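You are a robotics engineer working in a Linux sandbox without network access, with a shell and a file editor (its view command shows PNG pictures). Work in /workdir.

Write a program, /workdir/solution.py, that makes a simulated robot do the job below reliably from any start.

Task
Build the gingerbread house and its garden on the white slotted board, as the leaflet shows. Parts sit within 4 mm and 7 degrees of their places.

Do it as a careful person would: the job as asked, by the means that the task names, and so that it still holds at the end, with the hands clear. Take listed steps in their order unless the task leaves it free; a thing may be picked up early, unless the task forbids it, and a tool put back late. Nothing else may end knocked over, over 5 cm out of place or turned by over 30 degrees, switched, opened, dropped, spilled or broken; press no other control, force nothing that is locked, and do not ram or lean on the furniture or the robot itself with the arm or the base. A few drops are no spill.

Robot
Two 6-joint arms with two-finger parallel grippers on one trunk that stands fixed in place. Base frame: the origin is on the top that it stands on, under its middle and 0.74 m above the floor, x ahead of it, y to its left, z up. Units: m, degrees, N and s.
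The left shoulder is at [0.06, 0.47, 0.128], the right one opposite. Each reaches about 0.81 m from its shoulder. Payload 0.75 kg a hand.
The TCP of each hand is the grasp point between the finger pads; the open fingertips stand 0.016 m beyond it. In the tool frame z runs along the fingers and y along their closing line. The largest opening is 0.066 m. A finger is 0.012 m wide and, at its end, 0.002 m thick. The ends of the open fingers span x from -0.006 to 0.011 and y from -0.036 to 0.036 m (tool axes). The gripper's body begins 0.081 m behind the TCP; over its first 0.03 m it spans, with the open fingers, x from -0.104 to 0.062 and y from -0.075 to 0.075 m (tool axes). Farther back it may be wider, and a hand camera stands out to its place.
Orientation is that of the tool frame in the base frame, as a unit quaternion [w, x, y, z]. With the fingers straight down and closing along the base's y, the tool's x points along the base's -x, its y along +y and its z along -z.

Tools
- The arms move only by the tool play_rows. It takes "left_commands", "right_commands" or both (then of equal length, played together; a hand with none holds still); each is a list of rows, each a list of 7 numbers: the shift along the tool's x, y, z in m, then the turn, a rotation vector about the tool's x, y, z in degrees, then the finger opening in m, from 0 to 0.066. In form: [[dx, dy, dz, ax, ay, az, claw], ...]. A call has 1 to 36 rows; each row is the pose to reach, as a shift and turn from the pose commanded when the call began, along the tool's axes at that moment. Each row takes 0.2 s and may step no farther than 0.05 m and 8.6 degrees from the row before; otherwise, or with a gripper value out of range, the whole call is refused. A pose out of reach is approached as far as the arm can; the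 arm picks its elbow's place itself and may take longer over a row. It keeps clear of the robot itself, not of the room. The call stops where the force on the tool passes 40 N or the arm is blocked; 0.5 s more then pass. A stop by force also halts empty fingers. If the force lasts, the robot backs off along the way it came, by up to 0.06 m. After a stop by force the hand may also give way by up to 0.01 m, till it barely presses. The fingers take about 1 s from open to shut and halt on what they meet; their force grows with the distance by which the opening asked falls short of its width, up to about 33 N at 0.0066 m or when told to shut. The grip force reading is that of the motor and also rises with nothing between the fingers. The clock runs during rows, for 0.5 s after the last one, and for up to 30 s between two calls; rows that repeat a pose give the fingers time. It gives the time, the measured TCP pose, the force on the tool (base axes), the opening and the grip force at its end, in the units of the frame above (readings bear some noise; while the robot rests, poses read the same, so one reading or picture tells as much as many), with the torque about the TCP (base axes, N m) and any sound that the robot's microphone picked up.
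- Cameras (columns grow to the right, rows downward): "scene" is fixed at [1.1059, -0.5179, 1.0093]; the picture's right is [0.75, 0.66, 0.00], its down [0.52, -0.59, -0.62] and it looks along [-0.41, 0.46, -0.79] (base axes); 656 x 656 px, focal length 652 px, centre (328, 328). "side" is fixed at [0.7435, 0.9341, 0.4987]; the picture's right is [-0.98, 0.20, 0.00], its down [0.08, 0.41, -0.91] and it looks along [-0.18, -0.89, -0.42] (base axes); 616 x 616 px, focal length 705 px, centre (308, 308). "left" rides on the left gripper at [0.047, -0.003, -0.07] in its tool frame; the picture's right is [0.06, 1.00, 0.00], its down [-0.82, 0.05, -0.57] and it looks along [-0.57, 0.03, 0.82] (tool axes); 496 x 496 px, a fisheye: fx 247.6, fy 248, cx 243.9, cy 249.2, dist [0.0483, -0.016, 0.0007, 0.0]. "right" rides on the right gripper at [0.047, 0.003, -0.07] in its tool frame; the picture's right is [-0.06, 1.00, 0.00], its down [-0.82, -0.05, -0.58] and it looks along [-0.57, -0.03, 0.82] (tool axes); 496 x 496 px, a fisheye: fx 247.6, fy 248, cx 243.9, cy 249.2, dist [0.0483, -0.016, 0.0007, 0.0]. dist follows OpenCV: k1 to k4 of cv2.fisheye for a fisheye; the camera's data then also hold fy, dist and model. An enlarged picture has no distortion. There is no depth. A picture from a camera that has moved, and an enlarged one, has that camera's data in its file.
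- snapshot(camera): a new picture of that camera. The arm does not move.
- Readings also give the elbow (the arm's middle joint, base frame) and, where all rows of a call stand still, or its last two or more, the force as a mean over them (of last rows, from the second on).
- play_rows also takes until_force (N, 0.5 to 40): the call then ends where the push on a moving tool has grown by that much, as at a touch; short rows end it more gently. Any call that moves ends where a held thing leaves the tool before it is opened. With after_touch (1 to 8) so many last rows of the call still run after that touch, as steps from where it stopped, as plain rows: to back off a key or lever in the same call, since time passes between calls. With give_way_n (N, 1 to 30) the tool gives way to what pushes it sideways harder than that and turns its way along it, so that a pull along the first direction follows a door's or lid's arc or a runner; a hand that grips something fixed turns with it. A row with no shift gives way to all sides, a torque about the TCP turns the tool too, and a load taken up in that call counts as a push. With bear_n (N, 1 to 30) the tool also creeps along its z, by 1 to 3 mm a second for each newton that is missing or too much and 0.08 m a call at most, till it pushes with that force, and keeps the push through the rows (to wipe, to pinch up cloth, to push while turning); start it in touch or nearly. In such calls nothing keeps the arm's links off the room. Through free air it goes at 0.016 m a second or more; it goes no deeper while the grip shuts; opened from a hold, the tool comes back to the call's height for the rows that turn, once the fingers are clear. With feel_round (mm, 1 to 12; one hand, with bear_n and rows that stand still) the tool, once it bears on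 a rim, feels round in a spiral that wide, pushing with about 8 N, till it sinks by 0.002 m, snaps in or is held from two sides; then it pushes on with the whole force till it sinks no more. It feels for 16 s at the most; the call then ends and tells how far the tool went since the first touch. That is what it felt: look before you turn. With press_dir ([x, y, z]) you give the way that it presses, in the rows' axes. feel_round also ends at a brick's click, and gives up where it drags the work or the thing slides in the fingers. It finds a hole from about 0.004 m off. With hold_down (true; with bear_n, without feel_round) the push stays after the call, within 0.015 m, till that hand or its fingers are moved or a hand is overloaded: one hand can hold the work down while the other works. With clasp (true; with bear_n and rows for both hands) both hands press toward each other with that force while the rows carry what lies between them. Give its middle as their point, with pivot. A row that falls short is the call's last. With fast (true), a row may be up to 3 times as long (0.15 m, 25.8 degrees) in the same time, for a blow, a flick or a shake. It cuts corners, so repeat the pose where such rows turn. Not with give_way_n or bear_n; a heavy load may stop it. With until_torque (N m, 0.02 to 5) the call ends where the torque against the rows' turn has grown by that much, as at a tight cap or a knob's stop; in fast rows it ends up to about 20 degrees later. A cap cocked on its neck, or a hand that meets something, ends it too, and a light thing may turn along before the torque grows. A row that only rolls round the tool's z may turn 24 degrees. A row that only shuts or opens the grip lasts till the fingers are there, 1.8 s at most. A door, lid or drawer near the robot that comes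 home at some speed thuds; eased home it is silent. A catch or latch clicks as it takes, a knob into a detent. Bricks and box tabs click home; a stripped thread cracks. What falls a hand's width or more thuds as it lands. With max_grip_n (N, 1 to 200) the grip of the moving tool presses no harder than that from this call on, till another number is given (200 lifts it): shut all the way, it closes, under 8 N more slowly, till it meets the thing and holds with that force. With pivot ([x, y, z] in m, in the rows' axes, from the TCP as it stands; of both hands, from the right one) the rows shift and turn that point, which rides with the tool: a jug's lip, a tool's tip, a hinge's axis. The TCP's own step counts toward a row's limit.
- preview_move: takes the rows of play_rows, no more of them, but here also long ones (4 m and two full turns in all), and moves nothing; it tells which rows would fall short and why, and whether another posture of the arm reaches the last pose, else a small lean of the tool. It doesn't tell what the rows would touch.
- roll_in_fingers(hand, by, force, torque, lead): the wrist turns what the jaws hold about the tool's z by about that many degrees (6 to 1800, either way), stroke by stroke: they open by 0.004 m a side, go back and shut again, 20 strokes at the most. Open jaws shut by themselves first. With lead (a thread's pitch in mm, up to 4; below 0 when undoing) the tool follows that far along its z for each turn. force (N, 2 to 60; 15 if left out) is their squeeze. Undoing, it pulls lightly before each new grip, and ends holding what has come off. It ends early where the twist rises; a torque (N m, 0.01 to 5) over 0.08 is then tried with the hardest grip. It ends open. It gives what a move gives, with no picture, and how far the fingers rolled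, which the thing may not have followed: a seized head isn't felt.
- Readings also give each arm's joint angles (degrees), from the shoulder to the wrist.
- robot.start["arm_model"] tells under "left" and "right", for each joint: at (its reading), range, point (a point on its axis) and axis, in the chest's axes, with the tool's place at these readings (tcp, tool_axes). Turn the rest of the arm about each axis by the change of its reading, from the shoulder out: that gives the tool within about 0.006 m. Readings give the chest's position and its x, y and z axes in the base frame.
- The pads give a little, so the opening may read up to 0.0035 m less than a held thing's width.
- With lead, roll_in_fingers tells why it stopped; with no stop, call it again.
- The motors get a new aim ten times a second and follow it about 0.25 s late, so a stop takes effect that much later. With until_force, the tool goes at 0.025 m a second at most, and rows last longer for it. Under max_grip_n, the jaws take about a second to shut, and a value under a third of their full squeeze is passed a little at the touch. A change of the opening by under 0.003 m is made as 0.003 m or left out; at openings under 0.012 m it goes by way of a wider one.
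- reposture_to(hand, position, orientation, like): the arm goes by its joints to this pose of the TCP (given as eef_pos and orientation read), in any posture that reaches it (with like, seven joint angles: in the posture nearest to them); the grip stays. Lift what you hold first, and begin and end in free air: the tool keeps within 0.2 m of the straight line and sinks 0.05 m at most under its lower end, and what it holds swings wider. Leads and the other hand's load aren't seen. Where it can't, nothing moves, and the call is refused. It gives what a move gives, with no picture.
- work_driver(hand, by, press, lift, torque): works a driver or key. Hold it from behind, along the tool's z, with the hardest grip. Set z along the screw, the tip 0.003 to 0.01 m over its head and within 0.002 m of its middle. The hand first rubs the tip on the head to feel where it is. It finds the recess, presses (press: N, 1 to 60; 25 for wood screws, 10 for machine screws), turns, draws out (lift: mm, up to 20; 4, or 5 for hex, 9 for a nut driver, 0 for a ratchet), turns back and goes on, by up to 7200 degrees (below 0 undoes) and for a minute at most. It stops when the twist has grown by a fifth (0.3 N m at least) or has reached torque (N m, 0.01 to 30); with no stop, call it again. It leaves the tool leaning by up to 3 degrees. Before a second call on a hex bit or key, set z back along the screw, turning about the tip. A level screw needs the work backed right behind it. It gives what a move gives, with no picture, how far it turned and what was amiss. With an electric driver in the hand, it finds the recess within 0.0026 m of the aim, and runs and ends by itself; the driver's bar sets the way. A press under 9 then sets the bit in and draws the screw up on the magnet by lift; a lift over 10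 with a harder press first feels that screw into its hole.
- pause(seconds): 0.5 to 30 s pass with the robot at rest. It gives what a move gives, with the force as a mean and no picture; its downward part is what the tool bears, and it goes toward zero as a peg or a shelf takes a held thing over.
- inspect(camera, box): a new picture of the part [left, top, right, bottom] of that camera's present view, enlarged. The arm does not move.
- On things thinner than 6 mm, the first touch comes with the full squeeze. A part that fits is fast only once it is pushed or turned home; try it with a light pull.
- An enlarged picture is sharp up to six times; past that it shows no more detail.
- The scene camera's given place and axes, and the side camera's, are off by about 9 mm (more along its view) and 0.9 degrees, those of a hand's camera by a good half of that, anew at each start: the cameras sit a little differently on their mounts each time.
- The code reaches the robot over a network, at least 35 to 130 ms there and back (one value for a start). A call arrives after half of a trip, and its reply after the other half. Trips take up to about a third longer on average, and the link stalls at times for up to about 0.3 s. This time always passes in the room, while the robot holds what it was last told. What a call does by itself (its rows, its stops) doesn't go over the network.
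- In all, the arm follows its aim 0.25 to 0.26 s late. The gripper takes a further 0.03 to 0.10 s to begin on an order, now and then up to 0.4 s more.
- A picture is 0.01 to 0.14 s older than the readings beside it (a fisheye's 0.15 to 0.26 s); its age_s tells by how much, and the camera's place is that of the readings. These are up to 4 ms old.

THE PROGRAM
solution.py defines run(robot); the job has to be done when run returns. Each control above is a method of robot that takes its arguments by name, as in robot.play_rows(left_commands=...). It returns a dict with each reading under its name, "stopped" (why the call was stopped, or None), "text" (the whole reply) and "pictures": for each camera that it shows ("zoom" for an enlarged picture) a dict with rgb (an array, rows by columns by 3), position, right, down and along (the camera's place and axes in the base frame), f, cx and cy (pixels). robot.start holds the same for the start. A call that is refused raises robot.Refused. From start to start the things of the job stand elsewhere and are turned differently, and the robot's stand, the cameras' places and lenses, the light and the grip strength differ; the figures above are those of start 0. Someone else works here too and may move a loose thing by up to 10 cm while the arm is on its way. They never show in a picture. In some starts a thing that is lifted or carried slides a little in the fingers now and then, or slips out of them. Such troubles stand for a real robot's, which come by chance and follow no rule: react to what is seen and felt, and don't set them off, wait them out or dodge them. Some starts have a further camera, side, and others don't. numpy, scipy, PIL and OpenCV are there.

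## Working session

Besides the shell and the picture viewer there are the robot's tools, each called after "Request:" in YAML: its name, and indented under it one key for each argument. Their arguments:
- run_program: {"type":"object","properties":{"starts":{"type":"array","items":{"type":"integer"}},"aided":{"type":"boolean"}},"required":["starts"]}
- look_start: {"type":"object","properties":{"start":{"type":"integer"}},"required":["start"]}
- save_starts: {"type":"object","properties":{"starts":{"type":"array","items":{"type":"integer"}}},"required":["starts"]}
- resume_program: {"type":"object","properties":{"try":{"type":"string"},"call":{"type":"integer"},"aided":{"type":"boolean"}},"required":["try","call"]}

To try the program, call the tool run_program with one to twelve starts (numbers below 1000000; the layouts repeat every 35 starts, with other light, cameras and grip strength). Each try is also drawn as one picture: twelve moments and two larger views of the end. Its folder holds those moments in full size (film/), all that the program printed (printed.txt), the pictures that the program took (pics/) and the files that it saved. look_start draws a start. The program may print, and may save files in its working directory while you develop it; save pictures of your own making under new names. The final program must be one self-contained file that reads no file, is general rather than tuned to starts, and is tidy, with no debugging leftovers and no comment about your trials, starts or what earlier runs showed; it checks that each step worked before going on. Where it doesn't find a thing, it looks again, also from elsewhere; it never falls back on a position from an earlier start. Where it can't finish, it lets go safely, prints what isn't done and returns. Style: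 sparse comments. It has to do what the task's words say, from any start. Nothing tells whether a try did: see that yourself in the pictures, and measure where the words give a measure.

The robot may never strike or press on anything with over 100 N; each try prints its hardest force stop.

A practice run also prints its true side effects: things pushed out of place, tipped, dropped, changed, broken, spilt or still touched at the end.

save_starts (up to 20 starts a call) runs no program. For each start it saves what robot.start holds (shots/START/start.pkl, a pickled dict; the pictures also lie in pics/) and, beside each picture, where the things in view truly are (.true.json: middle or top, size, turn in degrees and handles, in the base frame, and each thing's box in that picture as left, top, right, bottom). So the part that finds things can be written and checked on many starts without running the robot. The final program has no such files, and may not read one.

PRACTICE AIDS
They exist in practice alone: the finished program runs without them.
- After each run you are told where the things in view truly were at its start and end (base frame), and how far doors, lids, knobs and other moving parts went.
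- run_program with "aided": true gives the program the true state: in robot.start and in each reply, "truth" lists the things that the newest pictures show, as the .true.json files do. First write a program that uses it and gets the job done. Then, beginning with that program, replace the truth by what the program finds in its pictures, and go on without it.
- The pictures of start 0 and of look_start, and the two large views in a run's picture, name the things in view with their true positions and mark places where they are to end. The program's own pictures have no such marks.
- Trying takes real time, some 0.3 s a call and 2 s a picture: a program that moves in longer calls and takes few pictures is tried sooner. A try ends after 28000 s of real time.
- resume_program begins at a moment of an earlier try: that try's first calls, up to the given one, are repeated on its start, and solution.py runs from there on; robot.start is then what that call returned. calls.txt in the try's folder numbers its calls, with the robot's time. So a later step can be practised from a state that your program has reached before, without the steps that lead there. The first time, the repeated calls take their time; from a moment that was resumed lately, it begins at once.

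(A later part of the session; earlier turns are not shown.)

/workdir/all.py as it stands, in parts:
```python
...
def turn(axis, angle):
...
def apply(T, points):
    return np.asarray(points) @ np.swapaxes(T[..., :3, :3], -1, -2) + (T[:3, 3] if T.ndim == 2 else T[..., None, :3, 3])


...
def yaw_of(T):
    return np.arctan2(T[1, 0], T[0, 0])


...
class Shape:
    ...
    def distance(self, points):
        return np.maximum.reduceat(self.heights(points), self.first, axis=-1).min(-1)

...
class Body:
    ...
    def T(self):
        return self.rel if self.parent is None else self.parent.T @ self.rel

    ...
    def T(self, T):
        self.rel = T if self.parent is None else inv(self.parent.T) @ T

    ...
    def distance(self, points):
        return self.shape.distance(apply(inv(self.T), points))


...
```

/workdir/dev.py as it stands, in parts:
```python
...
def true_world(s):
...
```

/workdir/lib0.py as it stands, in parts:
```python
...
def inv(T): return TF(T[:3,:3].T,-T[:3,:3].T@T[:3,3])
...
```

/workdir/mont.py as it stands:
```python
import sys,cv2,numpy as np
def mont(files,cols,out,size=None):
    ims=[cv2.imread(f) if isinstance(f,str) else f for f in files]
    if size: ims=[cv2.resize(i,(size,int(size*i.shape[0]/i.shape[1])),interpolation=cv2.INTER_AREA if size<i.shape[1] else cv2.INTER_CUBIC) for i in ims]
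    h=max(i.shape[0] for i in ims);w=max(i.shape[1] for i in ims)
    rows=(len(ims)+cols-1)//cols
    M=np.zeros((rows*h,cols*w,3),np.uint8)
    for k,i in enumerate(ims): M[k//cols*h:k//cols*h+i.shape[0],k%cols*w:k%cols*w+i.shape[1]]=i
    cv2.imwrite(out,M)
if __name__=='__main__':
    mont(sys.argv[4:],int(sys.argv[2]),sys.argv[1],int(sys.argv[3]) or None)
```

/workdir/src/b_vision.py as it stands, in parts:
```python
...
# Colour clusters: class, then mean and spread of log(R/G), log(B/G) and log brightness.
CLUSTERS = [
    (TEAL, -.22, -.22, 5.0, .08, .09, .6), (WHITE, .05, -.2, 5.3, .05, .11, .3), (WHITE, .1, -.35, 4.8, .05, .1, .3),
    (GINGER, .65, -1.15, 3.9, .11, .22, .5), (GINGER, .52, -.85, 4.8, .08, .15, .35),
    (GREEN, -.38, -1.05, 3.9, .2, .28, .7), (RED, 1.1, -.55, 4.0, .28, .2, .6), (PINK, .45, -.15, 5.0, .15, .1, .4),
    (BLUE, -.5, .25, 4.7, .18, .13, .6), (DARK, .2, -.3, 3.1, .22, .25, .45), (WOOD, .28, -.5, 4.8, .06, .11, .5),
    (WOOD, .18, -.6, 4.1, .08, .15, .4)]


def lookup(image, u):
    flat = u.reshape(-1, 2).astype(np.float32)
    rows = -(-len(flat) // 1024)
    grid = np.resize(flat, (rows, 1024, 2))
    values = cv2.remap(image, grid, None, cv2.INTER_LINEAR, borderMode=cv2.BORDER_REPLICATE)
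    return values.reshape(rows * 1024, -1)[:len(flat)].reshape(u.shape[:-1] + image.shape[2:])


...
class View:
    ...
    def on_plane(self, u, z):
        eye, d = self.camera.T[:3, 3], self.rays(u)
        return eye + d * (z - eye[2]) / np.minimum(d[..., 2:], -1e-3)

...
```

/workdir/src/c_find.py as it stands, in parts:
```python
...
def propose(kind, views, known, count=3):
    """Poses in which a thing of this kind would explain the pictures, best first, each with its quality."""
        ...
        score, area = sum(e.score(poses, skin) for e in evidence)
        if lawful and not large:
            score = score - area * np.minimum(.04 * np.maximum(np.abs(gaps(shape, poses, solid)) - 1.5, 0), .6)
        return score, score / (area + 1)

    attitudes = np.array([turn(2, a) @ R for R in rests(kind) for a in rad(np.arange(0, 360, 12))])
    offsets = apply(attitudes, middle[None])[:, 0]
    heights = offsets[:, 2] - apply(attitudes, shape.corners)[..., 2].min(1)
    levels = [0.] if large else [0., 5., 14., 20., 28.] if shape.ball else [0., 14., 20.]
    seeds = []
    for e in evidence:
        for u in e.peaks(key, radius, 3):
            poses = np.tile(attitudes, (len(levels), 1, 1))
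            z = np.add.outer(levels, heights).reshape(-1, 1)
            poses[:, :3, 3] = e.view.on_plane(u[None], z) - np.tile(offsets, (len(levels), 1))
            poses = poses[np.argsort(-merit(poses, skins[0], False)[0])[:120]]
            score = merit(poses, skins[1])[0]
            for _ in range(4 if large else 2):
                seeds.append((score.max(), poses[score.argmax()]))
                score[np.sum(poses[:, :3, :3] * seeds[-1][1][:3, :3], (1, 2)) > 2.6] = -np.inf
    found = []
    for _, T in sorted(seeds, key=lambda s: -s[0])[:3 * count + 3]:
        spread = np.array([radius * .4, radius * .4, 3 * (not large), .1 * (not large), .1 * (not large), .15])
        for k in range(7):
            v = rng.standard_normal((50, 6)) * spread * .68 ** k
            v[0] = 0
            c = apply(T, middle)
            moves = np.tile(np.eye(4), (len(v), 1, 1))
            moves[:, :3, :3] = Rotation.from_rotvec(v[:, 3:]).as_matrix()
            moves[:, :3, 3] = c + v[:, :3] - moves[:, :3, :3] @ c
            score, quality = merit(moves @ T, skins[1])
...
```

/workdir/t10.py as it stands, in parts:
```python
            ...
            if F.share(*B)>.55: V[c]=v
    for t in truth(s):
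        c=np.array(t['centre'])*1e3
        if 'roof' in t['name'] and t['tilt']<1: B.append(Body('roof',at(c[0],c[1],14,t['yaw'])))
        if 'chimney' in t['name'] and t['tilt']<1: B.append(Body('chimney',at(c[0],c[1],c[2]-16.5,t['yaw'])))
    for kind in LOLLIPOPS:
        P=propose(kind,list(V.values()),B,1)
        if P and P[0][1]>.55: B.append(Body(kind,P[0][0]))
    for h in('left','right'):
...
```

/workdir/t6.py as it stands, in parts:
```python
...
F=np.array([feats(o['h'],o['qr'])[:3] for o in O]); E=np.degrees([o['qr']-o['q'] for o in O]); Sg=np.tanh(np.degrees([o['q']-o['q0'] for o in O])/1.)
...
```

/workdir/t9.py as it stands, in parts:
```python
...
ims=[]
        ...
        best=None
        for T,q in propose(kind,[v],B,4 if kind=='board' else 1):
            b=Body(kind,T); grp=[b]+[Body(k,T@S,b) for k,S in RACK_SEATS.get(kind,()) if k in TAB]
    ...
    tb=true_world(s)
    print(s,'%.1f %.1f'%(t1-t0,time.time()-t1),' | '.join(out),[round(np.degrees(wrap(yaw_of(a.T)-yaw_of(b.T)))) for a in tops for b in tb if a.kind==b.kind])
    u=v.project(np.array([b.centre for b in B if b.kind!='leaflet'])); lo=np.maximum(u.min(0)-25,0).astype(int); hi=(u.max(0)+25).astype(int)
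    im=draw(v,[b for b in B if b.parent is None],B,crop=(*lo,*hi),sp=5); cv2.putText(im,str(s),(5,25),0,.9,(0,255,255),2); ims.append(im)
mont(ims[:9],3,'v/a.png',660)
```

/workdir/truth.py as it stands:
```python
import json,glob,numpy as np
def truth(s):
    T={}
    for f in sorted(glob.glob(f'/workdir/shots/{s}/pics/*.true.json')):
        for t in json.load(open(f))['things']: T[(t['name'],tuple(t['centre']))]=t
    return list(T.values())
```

View /workdir/v/a.png

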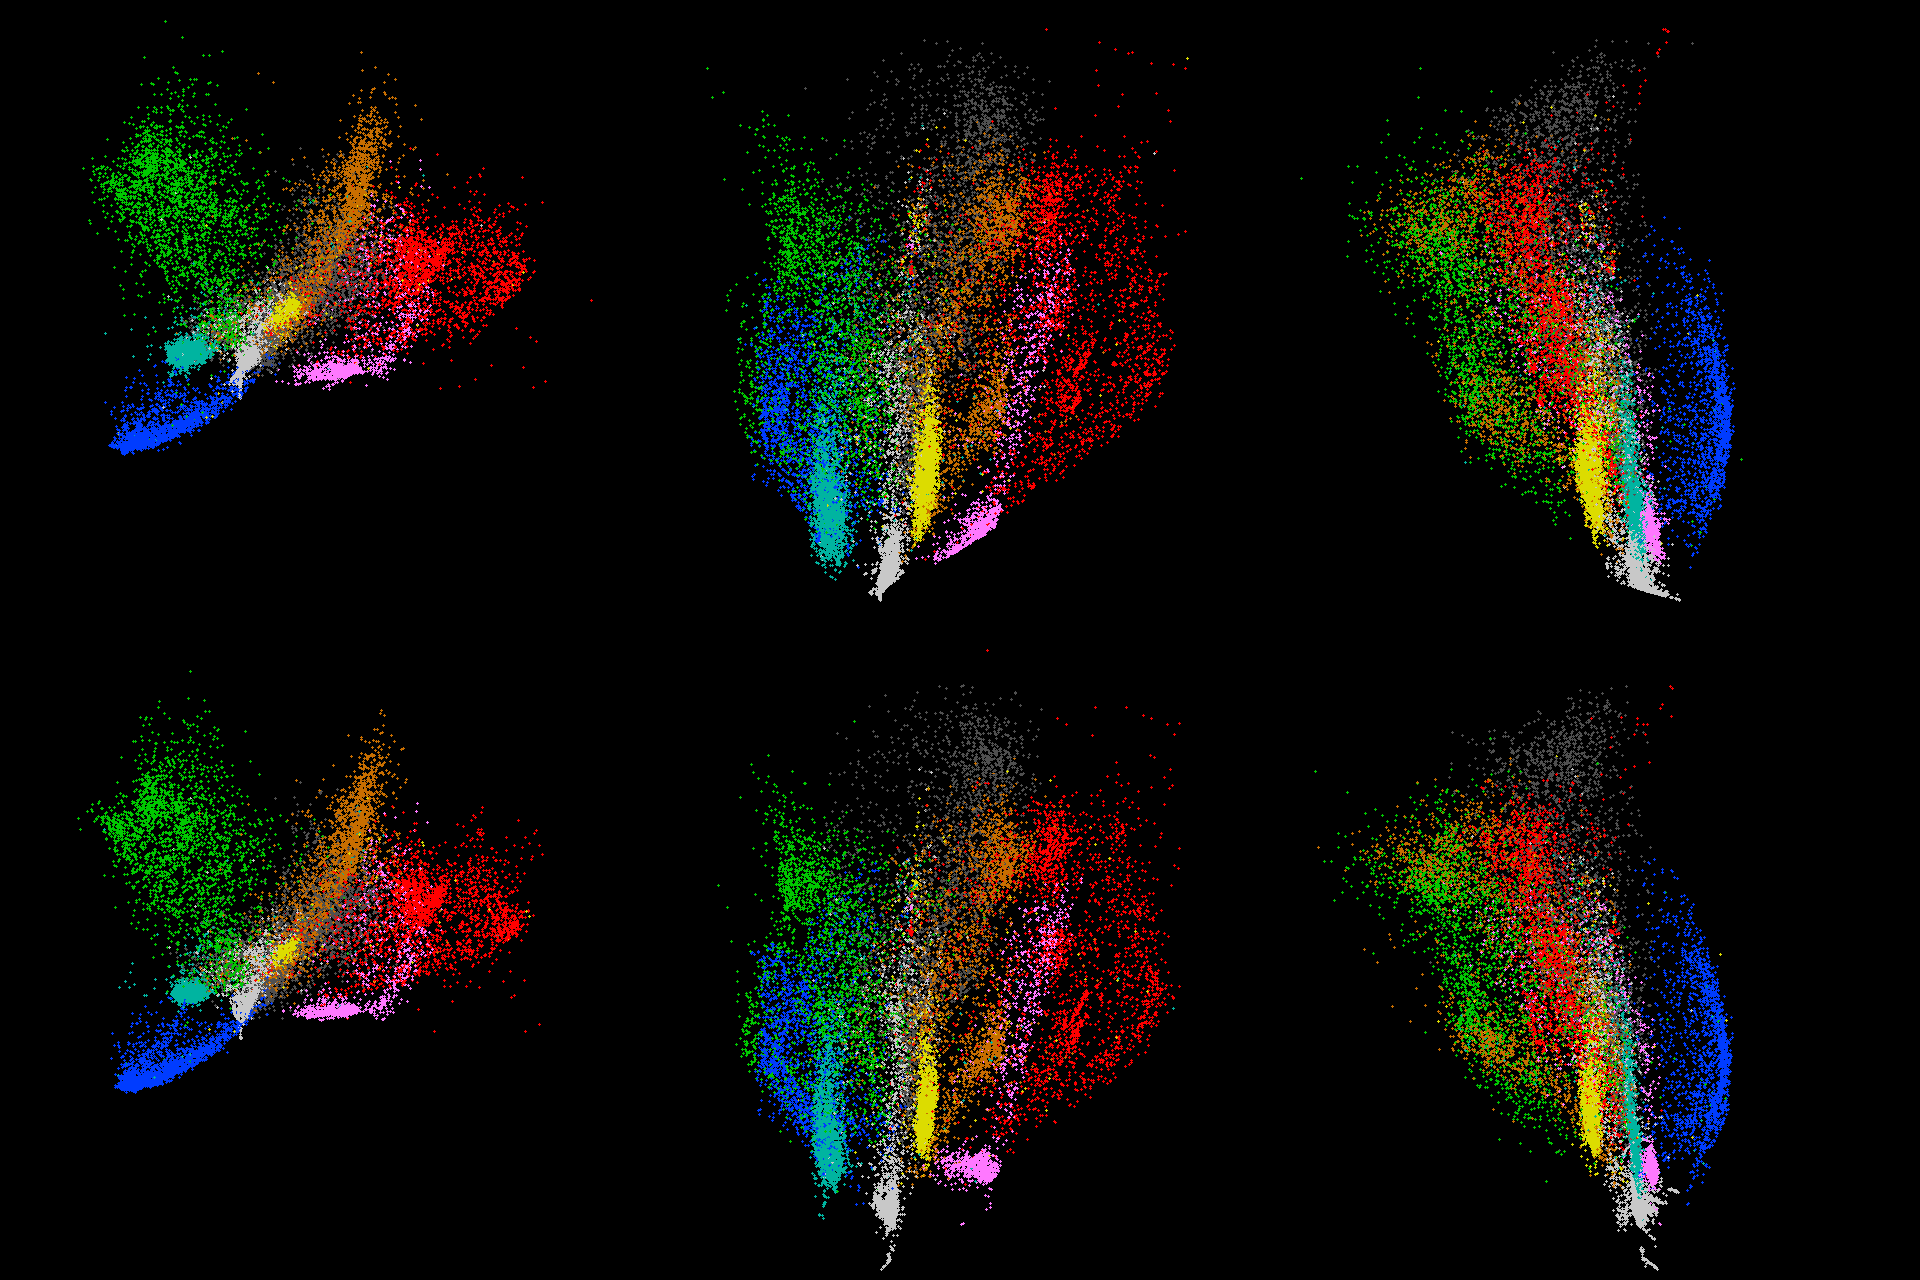

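```bash
cd /workdir && python3 - <<'E'
s=open('src/b_vision.py').read()
a=s.index("CLUSTERS = ["); b=s.index("def lookup")
s=s[:a]+"""CLUSTERS = [
    (TEAL, -.26, -.24, 4.8, .06, .06, .4), (TEAL, -.25, -.3, 3.8, .09, .1, .45),
    (WHITE, .02, -.19, 5.35, .04, .08, .17), (WHITE, .07, -.31, 4.8, .045, .09, .4),
    (GINGER, .6, -1.17, 3.35, .09, .22, .3), (GINGER, .53, -.97, 4.4, .09, .19, .33), (GINGER, .44, -.75, 4.1, .08, .13, .55),
    (GREEN, -.38, -1.13, 3.5, .17, .24, .45), (GREEN, -.58, -1.0, 4.3, .14, .2, .4), (GREEN, -.18, -.75, 4.0, .11, .17, .55),
    (RED, .9, -.72, 3.4, .11, .14, .5), (RED, 1.22, -.62, 4.15, .17, .18, .5),
    (PINK, .5, -.15, 5.15, .13, .06, .17), (PINK, .75, -.35, 4.5, .1, .14, .33), (BLUE, -.45, .17, 4.4, .18, .12, .5),
    (DARK, .4, -.55, 2.65, .18, .2, .3), (DARK, .1, -.28, 3.1, .12, .15, .5),
    (WOOD, .23, -.45, 4.75, .05, .07, .3), (WOOD, .21, -.52, 4.0, .07, .11, .4)]


"""+s[b:]
open('src/b_vision.py','w').write(s)
s=open('src/c_find.py').read()
s=s.replace("""            poses = np.tile(attitudes, (len(levels), 1, 1))
            z = np.add.outer(levels, heights).reshape(-1, 1)
            poses[:, :3, 3] = e.view.on_plane(u[None], z) - np.tile(offsets, (len(levels), 1))
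""","""            poses = np.tile(attitudes, (len(levels), 1, 1))
            z = np.add.outer(levels, heights).reshape(-1, 1)
            poses[:, :3, 3] = e.view.on_plane(u[None], z) - np.tile(offsets, (len(levels), 1))
            poses[:, :2, 3] += rng.standard_normal((len(poses), 2)) * radius * stray
""")
s=s.replace("""    levels = [0.] if large else [0., 5., 14., 20., 28.] if shape.ball else [0., 14., 20.]
""","""    levels, stray = ([0, 5, 14, 20, 28], 0) if shape.ball else ([0] * 60, .45) if large else ([0, 14, 20] * 5, .4)
""")
s=s.replace("radius * .4, radius * .4, 3 *","radius * .2, radius * .2, 3 *")
open('src/c_find.py','w').write(s)
s=open('t9.py').read()
s=s.replace("for T,q in propose(kind,[v],B,4 if kind=='board' else 1):","for T,q in [(T@turn(2,a),q) for T,q in propose(kind,[v],B,2) for a in ((0,np.pi) if kind=='board' else (0,))]:")
s=s.replace("mont(ims[:9],3,'v/a.png',660)","mont([cv2.resize(i,None,fx=min(640/i.shape[1],560/i.shape[0]),fy=min(640/i.shape[1],560/i.shape[0]),interpolation=cv2.INTER_AREA) for i in ims[:9]],3,'v/a.png')")
s=s.replace("    print(s,","""    err=[]
    for t in truth(s):
        for k in('roof','chimney'):
            if k in t['name']:
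                X=[b for b in B if b.kind=='house rack'][0].T; c=apply(X@inv(tb[1].T),np.array(t['centre'])*1e3); m=[(norm(b.centre-c),np.degrees(np.arccos(b.T[2,2]))-t['tilt']) for b in B if b.kind==k]
                if m and (min(m)[0]>6 or abs(min(m)[1])>6): err.append((k,*np.round(min(m)).tolist()))
    print(s,*err,""")
open('t9.py','w').write(s)
E
(python3 t9.py $(seq 20 39) > v/o2.txt &) ; python3 t9.py $(seq 0 19) | cut -c1-250; sleep 3; cat v/o2.txt
```

```text
0 ('roof', 2.0, 10.0) ('roof', 1.0, 10.0) 4.9 4.0 house  0.25 0.80 | garden 0.45 0.89 | board 0.95 0.85 | leafle 0.78 0.83 | roof 0.44 0.74 | roof 0.34 0.91 | chimn NONE | blue  0.65 0.76 | red l 0.22 0.36 | green 0.87 0.83 [0, 0, 0]
1 ('roof', 7.0, 2.0) ('roof', 4.0, 11.0) ('chimney', 1.0, 7.0) 5.1 3.9 house  0.31 0.80 | garden 0.52 0.77 | board 0.87 0.84 | leafle 0.48 0.72 | roof 0.54 0.68 | roof 0.50 0.64 | chimn 0.63 0.62 | blue  0.60 0.50 | red l 0.24 0.27 | green NONE [0, 1
2 ('roof', 10.0, 160.0) ('chimney', 3.0, 8.0) 5.1 3.4 house  0.35 0.86 | garden 0.55 0.54 | board 0.91 0.68 | leafle 0.43 0.65 | roof 0.47 0.38 | roof 0.49 0.62 | chimn 0.54 0.67 | blue  0.31 0.79 | red l 0.31 0.62 | green 0.81 0.79 [0, 0, 0]
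3 5.2 3.8 house  0.34 0.81 | garden 0.55 0.76 | board 0.90 0.91 | leafle 0.47 0.65 | roof 0.43 0.50 | roof 0.50 0.63 | chimn 0.58 0.50 | blue  0.57 0.86 | red l 0.64 0.83 | green 0.54 0.55 [-1, 0, 0]
4 5.1 3.8 house  0.45 0.81 | garden 0.68 0.89 | board 0.94 0.89 | leafle 0.49 0.69 | roof 0.51 0.74 | roof 0.49 0.73 | chimn 0.59 0.84 | blue  0.84 0.91 | red l 0.48 0.68 | green 0.82 0.78 [-1, -1, -1]
5 ('roof', 9.0, -1.0) 4.1 2.5 house  0.40 0.80 | garden 0.63 0.73 | board 0.89 0.84 | leafle 0.72 0.27 | roof 0.58 0.60 | roof 0.42 0.80 | chimn 0.77 0.76 | blue  0.64 0.79 | red l 0.53 0.75 | green 0.85 0.81 [2, 2, 2]
6 ('roof', 4.0, 9.0) ('chimney', 4.0, 14.0) 4.0 3.5 house  0.34 0.75 | garden 0.46 0.69 | board 0.96 0.81 | leafle 0.70 0.36 | roof 0.44 0.58 | roof 0.33 0.70 | chimn 0.63 0.60 | blue  0.63 0.78 | red l 0.25 0.36 | green 0.40 0.68 [-1, -1, -1]
7 ('roof', 2.0, -10.0) ('roof', 1.0, 10.0) 4.5 3.5 house  0.45 0.89 | garden 0.57 0.71 | board 0.95 0.84 | leafle 0.54 0.70 | roof 0.48 0.79 | roof 0.48 0.72 | chimn NONE | blue  0.59 0.67 | red l 0.47 0.47 | green 0.78 0.76 [0, 0, 0]
8 4.7 3.4 house  0.37 0.76 | garden 0.61 0.73 | board 0.95 0.86 | leafle 0.53 0.66 | roof 0.45 0.62 | roof 0.36 0.59 | chimn 0.47 0.43 | blue  0.76 0.81 | red l 0.64 0.85 | green 0.87 0.79 [-1, 0, 0]
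9 ('roof', 3.0, 8.0) ('chimney', 4.0, -10.0) 4.7 3.5 house  0.45 0.78 | garden 0.63 0.80 | board 0.89 0.90 | leafle 0.46 0.72 | roof 0.59 0.72 | roof 0.51 0.65 | chimn 0.74 0.39 | blue  0.73 0.85 | red l 0.43 0.84 | green 0.83 0.77 [0, 0, 0]
10 ('roof', 16.0, 2.0) 4.8 3.9 house  0.43 0.88 | garden 0.71 0.77 | board 0.92 0.92 | leafle 0.42 0.67 | roof 0.57 0.85 | roof 0.51 0.76 | chimn NONE | blue  0.91 0.73 | red l 0.44 0.79 | green 0.87 0.64 [1, 1, 1]
11 ('roof', 26.0, 2.0) 4.3 3.4 house  0.35 0.86 | garden 0.59 0.79 | board 0.94 0.89 | leafle 0.56 0.65 | roof 0.44 0.50 | roof 0.41 0.62 | chimn 0.63 0.65 | blue  0.53 0.63 | red l 0.37 0.58 | green 0.82 0.76 [-1, -1, -1]
12 ('roof', 1.0, 8.0) ('roof', 6.0, 7.0) 4.0 4.0 house  0.25 0.79 | garden 0.48 0.75 | board 0.84 0.95 | leafle 0.52 0.77 | roof 0.43 0.62 | roof 0.52 0.86 | chimn 0.55 0.74 | blue  0.47 0.56 | red l 0.38 0.33 | green 0.84 0.82 [0, 0, 0]
13 ('roof', 2.0, 7.0) 5.1 3.8 house  0.33 0.77 | garden 0.49 0.66 | board 0.91 0.66 | leafle 0.61 0.49 | roof 0.47 0.79 | roof 0.37 0.83 | chimn 0.58 0.68 | blue  0.56 0.84 | red l 0.20 0.33 | green 0.73 0.63 [-1, 0, 0]
14 5.3 3.1 house  0.37 0.75 | garden 0.40 0.74 | board 0.88 0.98 | leafle 0.48 0.53 | roof 0.57 0.86 | roof 0.43 0.88 | chimn 0.61 0.68 | blue  0.61 0.73 | red l 0.29 0.42 | green 0.44 0.50 [-1, -1, 0]
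15 ('roof', 668.0, 3.0) ('roof', 546.0, 3.0) ('chimney', 856.0, -0.0) 5.3 3.1 house  0.24 0.25 | garden 0.26 0.38 | board 0.95 0.92 | leafle 0.70 0.80 | roof 0.37 0.56 | roof 0.33 0.72 | chimn 0.61 0.67 | blue  0.84 0.87 | red l 0.65 0.64 | green 0.7
16 ('roof', 3.0, 7.0) ('chimney', 5.0, 8.0) 4.7 4.0 house  0.38 0.87 | garden 0.62 0.81 | board 0.96 0.83 | leafle 0.66 0.65 | roof 0.50 0.73 | roof 0.42 0.53 | chimn 0.31 0.46 | blue  0.81 0.90 | red l 0.63 0.88 | green 0.83 0.78 [0, 0, 0]
17 ('roof', 12.0, -9.0) ('chimney', 3.0, 6.0) 5.4 4.0 house  0.33 0.90 | garden 0.54 0.70 | board 0.77 0.91 | leafle 0.43 0.52 | roof 0.60 0.80 | roof 0.46 0.81 | chimn 0.67 0.65 | blue  0.47 0.79 | red l 0.30 0.42 | green 0.53 0.53 [0, 0, 0]
18 ('roof', 11.0, -16.0) 5.1 4.0 house  0.36 0.88 | garden 0.57 0.84 | board 0.86 0.88 | leafle 0.40 0.80 | roof 0.60 0.72 | roof 0.58 0.73 | chimn 0.48 0.65 | blue  0.42 0.50 | red l 0.35 0.69 | green 0.54 0.53 [0, 0, 0]
19 ('roof', 4.0, 6.0) ('roof', 210.0, 6.0) 5.0 3.5 house  0.25 0.76 | garden 0.49 0.66 | board 0.85 0.74 | leafle 0.53 0.74 | roof 0.50 0.24 | roof 0.48 0.67 | chimn 0.57 0.46 | blue  NONE | red l 0.39 0.54 | green 0.83 0.73 [0, 0, 0]
20 ('roof', 5.0, 10.0) 4.9 3.1 house  0.32 0.84 | garden 0.58 0.67 | board 0.88 0.98 | leafle 0.71 0.38 | roof 0.59 0.65 | roof 0.43 0.82 | chimn 0.60 0.64 | blue  0.37 0.67 | red l 0.23 0.37 | green 0.79 0.76 [1, 1, 1]
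21 ('roof', 188.0, 3.0) ('chimney', 10.0, 88.0) 4.6 3.4 house  0.36 0.59 | garden 0.47 0.81 | board 0.94 0.79 | leafle 0.65 0.63 | roof 0.34 0.91 | roof NONE | chimn 0.29 0.41 | blue  0.51 0.36 | red l 0.58 0.70 | green 0.89 0.85 [-1, 0, 0]
22 ('roof', 7.0, 12.0) 4.5 3.4 house  0.36 0.83 | garden 0.59 0.82 | board 0.94 0.90 | leafle 0.61 0.72 | roof 0.41 0.73 | roof 0.44 0.66 | chimn 0.67 0.82 | blue  0.85 0.85 | red l 0.36 0.50 | green 0.79 0.83 [1, 1, 0]
23 ('roof', 3.0, 7.0) ('roof', 15.0, 2.0) ('chimney', 200.0, 91.0) 4.4 3.0 house  0.26 0.84 | garden 0.48 0.86 | board 0.91 0.90 | leafle 0.50 0.78 | roof 0.47 0.49 | roof 0.33 0.33 | chimn 0.26 0.41 | blue  NONE | red l 0.43 0.36 | green 0.91 0.75 [0, 0, 0]
24 ('roof', 346.0, 135.0) ('roof', 175.0, 135.0) 4.5 3.4 house  0.33 0.68 | garden 0.51 0.80 | board 0.90 0.89 | leafle 0.60 0.82 | roof 0.62 0.43 | roof 0.46 0.26 | chimn 0.55 0.85 | blue  0.65 0.79 | red l 0.32 0.43 | green 0.43 0.75 [-1, -1, -2]
25 ('roof', 8.0, 6.0) ('roof', 2.0, -8.0) 4.5 3.4 house  0.46 0.82 | garden 0.72 0.81 | board 0.96 0.99 | leafle 0.78 0.87 | roof 0.45 0.48 | roof 0.39 0.85 | chimn 0.51 0.59 | blue  0.76 0.71 | red l 0.68 0.88 | green 0.85 0.84 [0, 0, 0]
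26 ('roof', 2.0, 8.0) 4.6 3.5 house  0.25 0.80 | garden 0.58 0.79 | board 0.93 0.97 | leafle 0.59 0.74 | roof 0.46 0.86 | roof 0.45 0.81 | chimn 0.58 0.65 | blue  0.59 0.68 | red l 0.66 0.73 | green 0.76 0.80 [-1, -1, 0]
27 ('roof', 8.0, 12.0) ('roof', 23.0, 1.0) ('chimney', 3.0, -9.0) 4.5 3.2 house  0.37 0.82 | garden 0.48 0.82 | board 0.91 0.84 | leafle 0.59 0.79 | roof 0.44 0.36 | roof 0.35 0.48 | chimn 0.69 0.55 | blue  0.46 0.79 | red l 0.25 0.58 | green 0.79 0.79 [0, 0, 0]
28 ('roof', 7.0, 7.0) ('chimney', 4.0, -23.0) 4.5 2.7 house  0.39 0.79 | garden 0.72 0.82 | board 0.89 0.93 | leafle 0.47 0.74 | roof 0.46 0.66 | roof 0.46 0.70 | chimn 0.66 0.74 | blue  0.87 0.82 | red l 0.57 0.71 | green 0.70 0.78 [1, 1, 1]
29 ('roof', 18.0, -14.0) ('roof', 6.0, 11.0) ('chimney', 2.0, -10.0) 3.6 3.6 house  0.44 0.83 | garden 0.66 0.90 | board 0.94 0.90 | leafle 0.71 0.75 | roof 0.44 0.55 | roof 0.48 0.50 | chimn 0.58 0.67 | blue  0.79 0.79 | red l 0.68 0.73 | green 0.79 0.82 [1, 1, 1]
30 ('roof', 20.0, 1.0) ('chimney', 24.0, 2.0) 5.2 4.0 house  0.32 0.84 | garden 0.60 0.85 | board 0.88 0.88 | leafle 0.28 0.75 | roof 0.47 0.80 | roof 0.44 0.56 | chimn 0.52 0.81 | blue  0.57 0.64 | red l 0.66 0.90 | green 0.65 0.69 [0, 0, 0]
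31 ('roof', 3.0, 6.0) ('chimney', 24.0, -3.0) 5.1 3.8 house  0.28 0.81 | garden 0.55 0.89 | board 0.88 0.89 | leafle 0.63 0.84 | roof 0.41 0.70 | roof 0.33 0.85 | chimn 0.67 0.38 | blue  0.53 0.68 | red l 0.62 0.77 | green 0.92 0.88 [1, 0, 0]
32 ('roof', 1.0, 15.0) 5.3 4.0 house  0.30 0.91 | garden 0.62 0.74 | board 0.89 0.80 | leafle 0.39 0.79 | roof 0.53 0.76 | roof 0.49 0.81 | chimn 0.61 0.61 | blue  0.66 0.85 | red l 0.54 0.85 | green 0.91 0.79 [0, 0, 0]
33 ('roof', 2.0, 9.0) 5.1 3.7 house  0.38 0.85 | garden 0.49 0.86 | board 0.93 0.89 | leafle 0.63 0.71 | roof 0.48 0.74 | roof 0.42 0.65 | chimn 0.57 0.76 | blue  0.48 0.67 | red l 0.52 0.81 | green 0.43 0.70 [-1, -1, 0]
34 ('roof', 13.0, -12.0) ('chimney', 190.0, 93.0) 5.3 3.2 house  0.31 0.76 | garden 0.55 0.79 | board 0.88 0.89 | leafle 0.34 0.59 | roof 0.59 0.54 | roof 0.52 0.62 | chimn 0.31 0.22 | blue  0.58 0.76 | red l 0.35 0.41 | green 0.28 0.57 [0, 1, 1]
35 ('roof', 612.0, 155.0) ('roof', 669.0, 155.0) ('chimney', 644.0, 5.0) 5.2 4.3 house  0.19 0.19 | garden 0.20 0.31 | board 0.92 0.97 | leafle 0.57 0.83 | roof 0.38 0.17 | roof 0.38 0.65 | chimn 0.62 0.63 | blue  0.53 0.60 | red l 0.68 0.75 | green 0.73 0.86 [-84, 175, 0]
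36 ('roof', 141.0, 169.0) ('roof', 74.0, 159.0) 3.9 2.7 house  0.24 0.84 | garden 0.47 0.69 | board 0.84 0.79 | leafle 0.13 0.62 | roof 0.66 0.42 | roof 0.60 0.35 | chimn 0.61 0.70 | blue  0.60 0.57 | red l 0.43 0.31 | green NONE [0, 0, 0]
37 ('roof', 246.0, 4.0) ('chimney', 4.0, 6.0) 4.0 2.8 house  0.32 0.80 | garden 0.50 0.82 | board 0.82 0.99 | leafle 0.53 0.63 | roof 0.54 0.45 | roof 0.44 0.81 | chimn 0.65 0.65 | blue  0.46 0.75 | red l 0.52 0.80 | green 0.83 0.90 [-1, -1, -1]
38 ('roof', 1.0, 8.0) ('chimney', 4.0, 14.0) 3.6 2.5 house  0.35 0.79 | garden 0.52 0.68 | board 0.94 0.91 | leafle 0.60 0.63 | roof 0.48 0.64 | roof 0.37 0.48 | chimn 0.55 0.62 | blue  0.38 0.71 | red l 0.29 0.44 | green 0.54 0.55 [0, 1, 1]
39 3.5 2.7 house  0.33 0.64 | garden 0.56 0.88 | board 0.90 0.89 | leafle 0.62 0.79 | roof 0.44 0.61 | roof 0.34 0.70 | chimn 0.54 0.52 | blue  0.77 0.85 | red l 0.20 0.47 | green 0.84 0.80 [0, 0, 0]
```

```bash
cd /workdir && cat > t12.py <<'E'
from dev import *
for s in range(35):
    B=true_world(s); b,h,g=[x for x in B if x.parent is None]
    gap=lambda a,c:min(a.distance(apply(c.T,c.shape.cloud)*[1,1,0]+[0,0,10]).min(),c.distance(apply(a.T,a.shape.cloud)*[1,1,0]+[0,0,10]).min())
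    f=lambda x:'%4d %4d %4d'%(*x.T[:2,3],np.degrees(yaw_of(x.T)))
    print('%2d'%s,f(b),'|',f(h),'|',f(g),'| gaps %3d %3d'%(gap(b,h),gap(b,g)),end='\n' if s%2 else '   ')
E
python3 t12.py
```

```text
 0  554   58  -12 |  552 -268    4 |  491  365  -11 | gaps  47  66    1  426  -12   94 |  467 -333   -8 |  454  299   -9 | gaps  19  30
 2  480  -29   94 |  514 -331    2 |  520  280    0 | gaps  24  44    3  515  -19   92 |  503 -333    3 |  502  293   -1 | gaps  34  52
 4  460  -23   87 |  517 -338   -7 |  520  280    0 | gaps  26  42    5  530   40   90 |  507 -268    5 |  520  330    0 | gaps  21  35
 6  521  -18   90 |  520 -315    0 |  543  278   -7 | gaps  22  28    7  524   43   -8 |  527 -268    0 |  486  370  -10 | gaps  48  90
 8  465   -5   90 |  468 -324    1 |  495  276    0 | gaps  40  25    9  530   40   90 |  521 -265    0 |  520  330    0 | gaps  28  35
10  500   21   10 |  527 -269   -3 |  524  334    9 | gaps  19  84   11  531    2   91 |  483 -315    0 |  457  321    0 | gaps  40  64
12  511   44   87 |  542 -280    9 |  520  330    0 | gaps  27  25   13  454  -16 -176 |  453 -326   -4 |  466  303    0 | gaps  49  89
14  512   39  -92 |  490 -267    4 |  486  350  -11 | gaps  18  33   15  519    2 -168 |  518 -318    4 |  520  280    0 | gaps  56  31
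16  539   49   87 |  536 -269    1 |  520  330    0 | gaps  32  20   17  530   40   90 |  520 -265    0 |  520  330    0 | gaps  30  35
18  488   -1   94 |  470 -315    0 |  470  280    0 | gaps  30  19   19  456  -22 -166 |  504 -326   -1 |  464  279    0 | gaps  30  46
20  499   26 -167 |  495 -263   -2 |  506  317   -7 | gaps  12  28   21  453   -2   91 |  475 -320    3 |  472  274   -1 | gaps  38  17
22  493   29    9 |  511 -270    1 |  514  336    3 | gaps  41  70   23  479  -32   91 |  509 -329    0 |  519  277  -14 | gaps  21  28
24  490   61 -172 |  537 -273    7 |  520  330    0 | gaps  96  28   25  505   33   87 |  507 -273    3 |  512  362    0 | gaps  18  68
26  495   19 -179 |  504 -315    2 |  501  306   -2 | gaps  91  59   27  530   40   90 |  538 -264    0 |  478  361   -1 | gaps  27  63
28  519   35 -101 |  509 -279    1 |  533  365  -16 | gaps  17  55   29  480  -10   90 |  466 -317    1 |  491  279    0 | gaps  27  33
30  533   27   88 |  509 -279   -2 |  507  340    4 | gaps  31  46   31  489   -7  -87 |  486 -338   -5 |  470  306    0 | gaps  37  52
32  532  -18  170 |  531 -342  -10 |  520  280    0 | gaps  78  54   33  516   64    3 |  519 -277   -2 |  537  345   -8 | gaps  88  36
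34  507   45   90 |  470 -265    0 |  470  363   -1 | gaps  35  60   
```

```bash
cd /workdir
python3 - <<'E'
import pickle,numpy as np
exec(open('/workdir/t6.py').read().split("for j in range(6):\n  print('joint'")[0])
for j in range(6):
  C=[];R=[]
  for key in sorted({(o['s'],o['h']) for o in O}):
    i=[k for k,o in enumerate(O) if (o['s'],o['h'])==key]; G=F[i,2,j]*.7+F[i,1,j]*.4+F[i,0,j]*.6
    A=np.c_[Sg[i,j],G]; c=np.linalg.solve(A.T@A+np.diag([0,1e-6]),A.T@E[i,j]); C.append(c); R.append((A@c-E[i,j]).std())
  print(j,np.array(C).T,np.mean(R).round(2))
E
cat runs/011_start0/log.txt | head -12 | cut -c1-330
```

```text
[305.85  11.22 300.06 199.72] [ 0.06 -0.02 -0.    0.01  0.11 -0.02] [0.28 0.27 0.27 0.2  0.18 0.22]
0 [[-0.26 -0.21 -0.18 -0.27 -0.29 -0.18 -0.22 -0.25]
 [ 0.    0.    0.    0.    0.    0.    0.    0.  ]] 0.12
1 [[-0.59 -0.63 -0.61 -0.48 -0.54 -0.6  -0.63 -0.61]
 [ 1.76  1.82  1.94  1.87  1.84  1.98  1.81  1.91]] 0.19
2 [[-0.44 -0.4  -0.42 -0.25 -0.38 -0.37 -0.39 -0.42]
 [ 1.32  1.49  1.28  1.38  1.52  1.22  1.46  1.26]] 0.25
3 [[-0.16 -0.04 -0.12 -0.12 -0.15 -0.14 -0.11 -0.18]
 [ 4.5  14.08  9.54  7.41  9.78  7.17  6.03  7.39]] 0.15
4 [[-0.01 -0.03 -0.07 -0.07 -0.14 -0.18 -0.06 -0.03]
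 [11.49  5.86  5.73  4.32  5.9   5.67  6.15  9.19]] 0.19
5 [[ -0.38  -0.36  -0.28  -0.44  -0.27  -0.37  -0.36  -0.3 ]
 [-26.42  42.96  -5.67   9.6   -1.01  -1.31  18.79  17.59]] 0.19
sync left t 2.3 p [369.6 685.6 210. ] err [-0.66 -1.65 -4.3 ] dq [-0.2   0.29  0.51 -0.   -0.   -0.2 ] F [-1.9, -2.0, 0.3] g 0.066 0.2
t: 2.3
left_eef_pos: [0.3696, 0.6856, 0.21]
left_orientation: [-0.017, -0.302, 0.953, -0.005]
left_wrist_force: [-1.9, -2.0, 0.3]
left_moment: [0.11, 0.01, 0.08]
left_grip_width: 0.066
left_grasp_force: 0.2
left_joint angles: [-34.8, 4.8, 0.0, 87.6, 0.0, 89.7, 0.2]
left_elbow: [0.1291, 0.5183, 0.422
sync right t 3.6 p [ 359.3 -678.7  250.3] err [ 1.03  0.15 -3.5 ] dq [ 0.2   0.44  0.07 -0.1  -0.14 -0.5 ] F [1.8, -1.3, 3.2] g 0.066 0.0
t: 3.6
```

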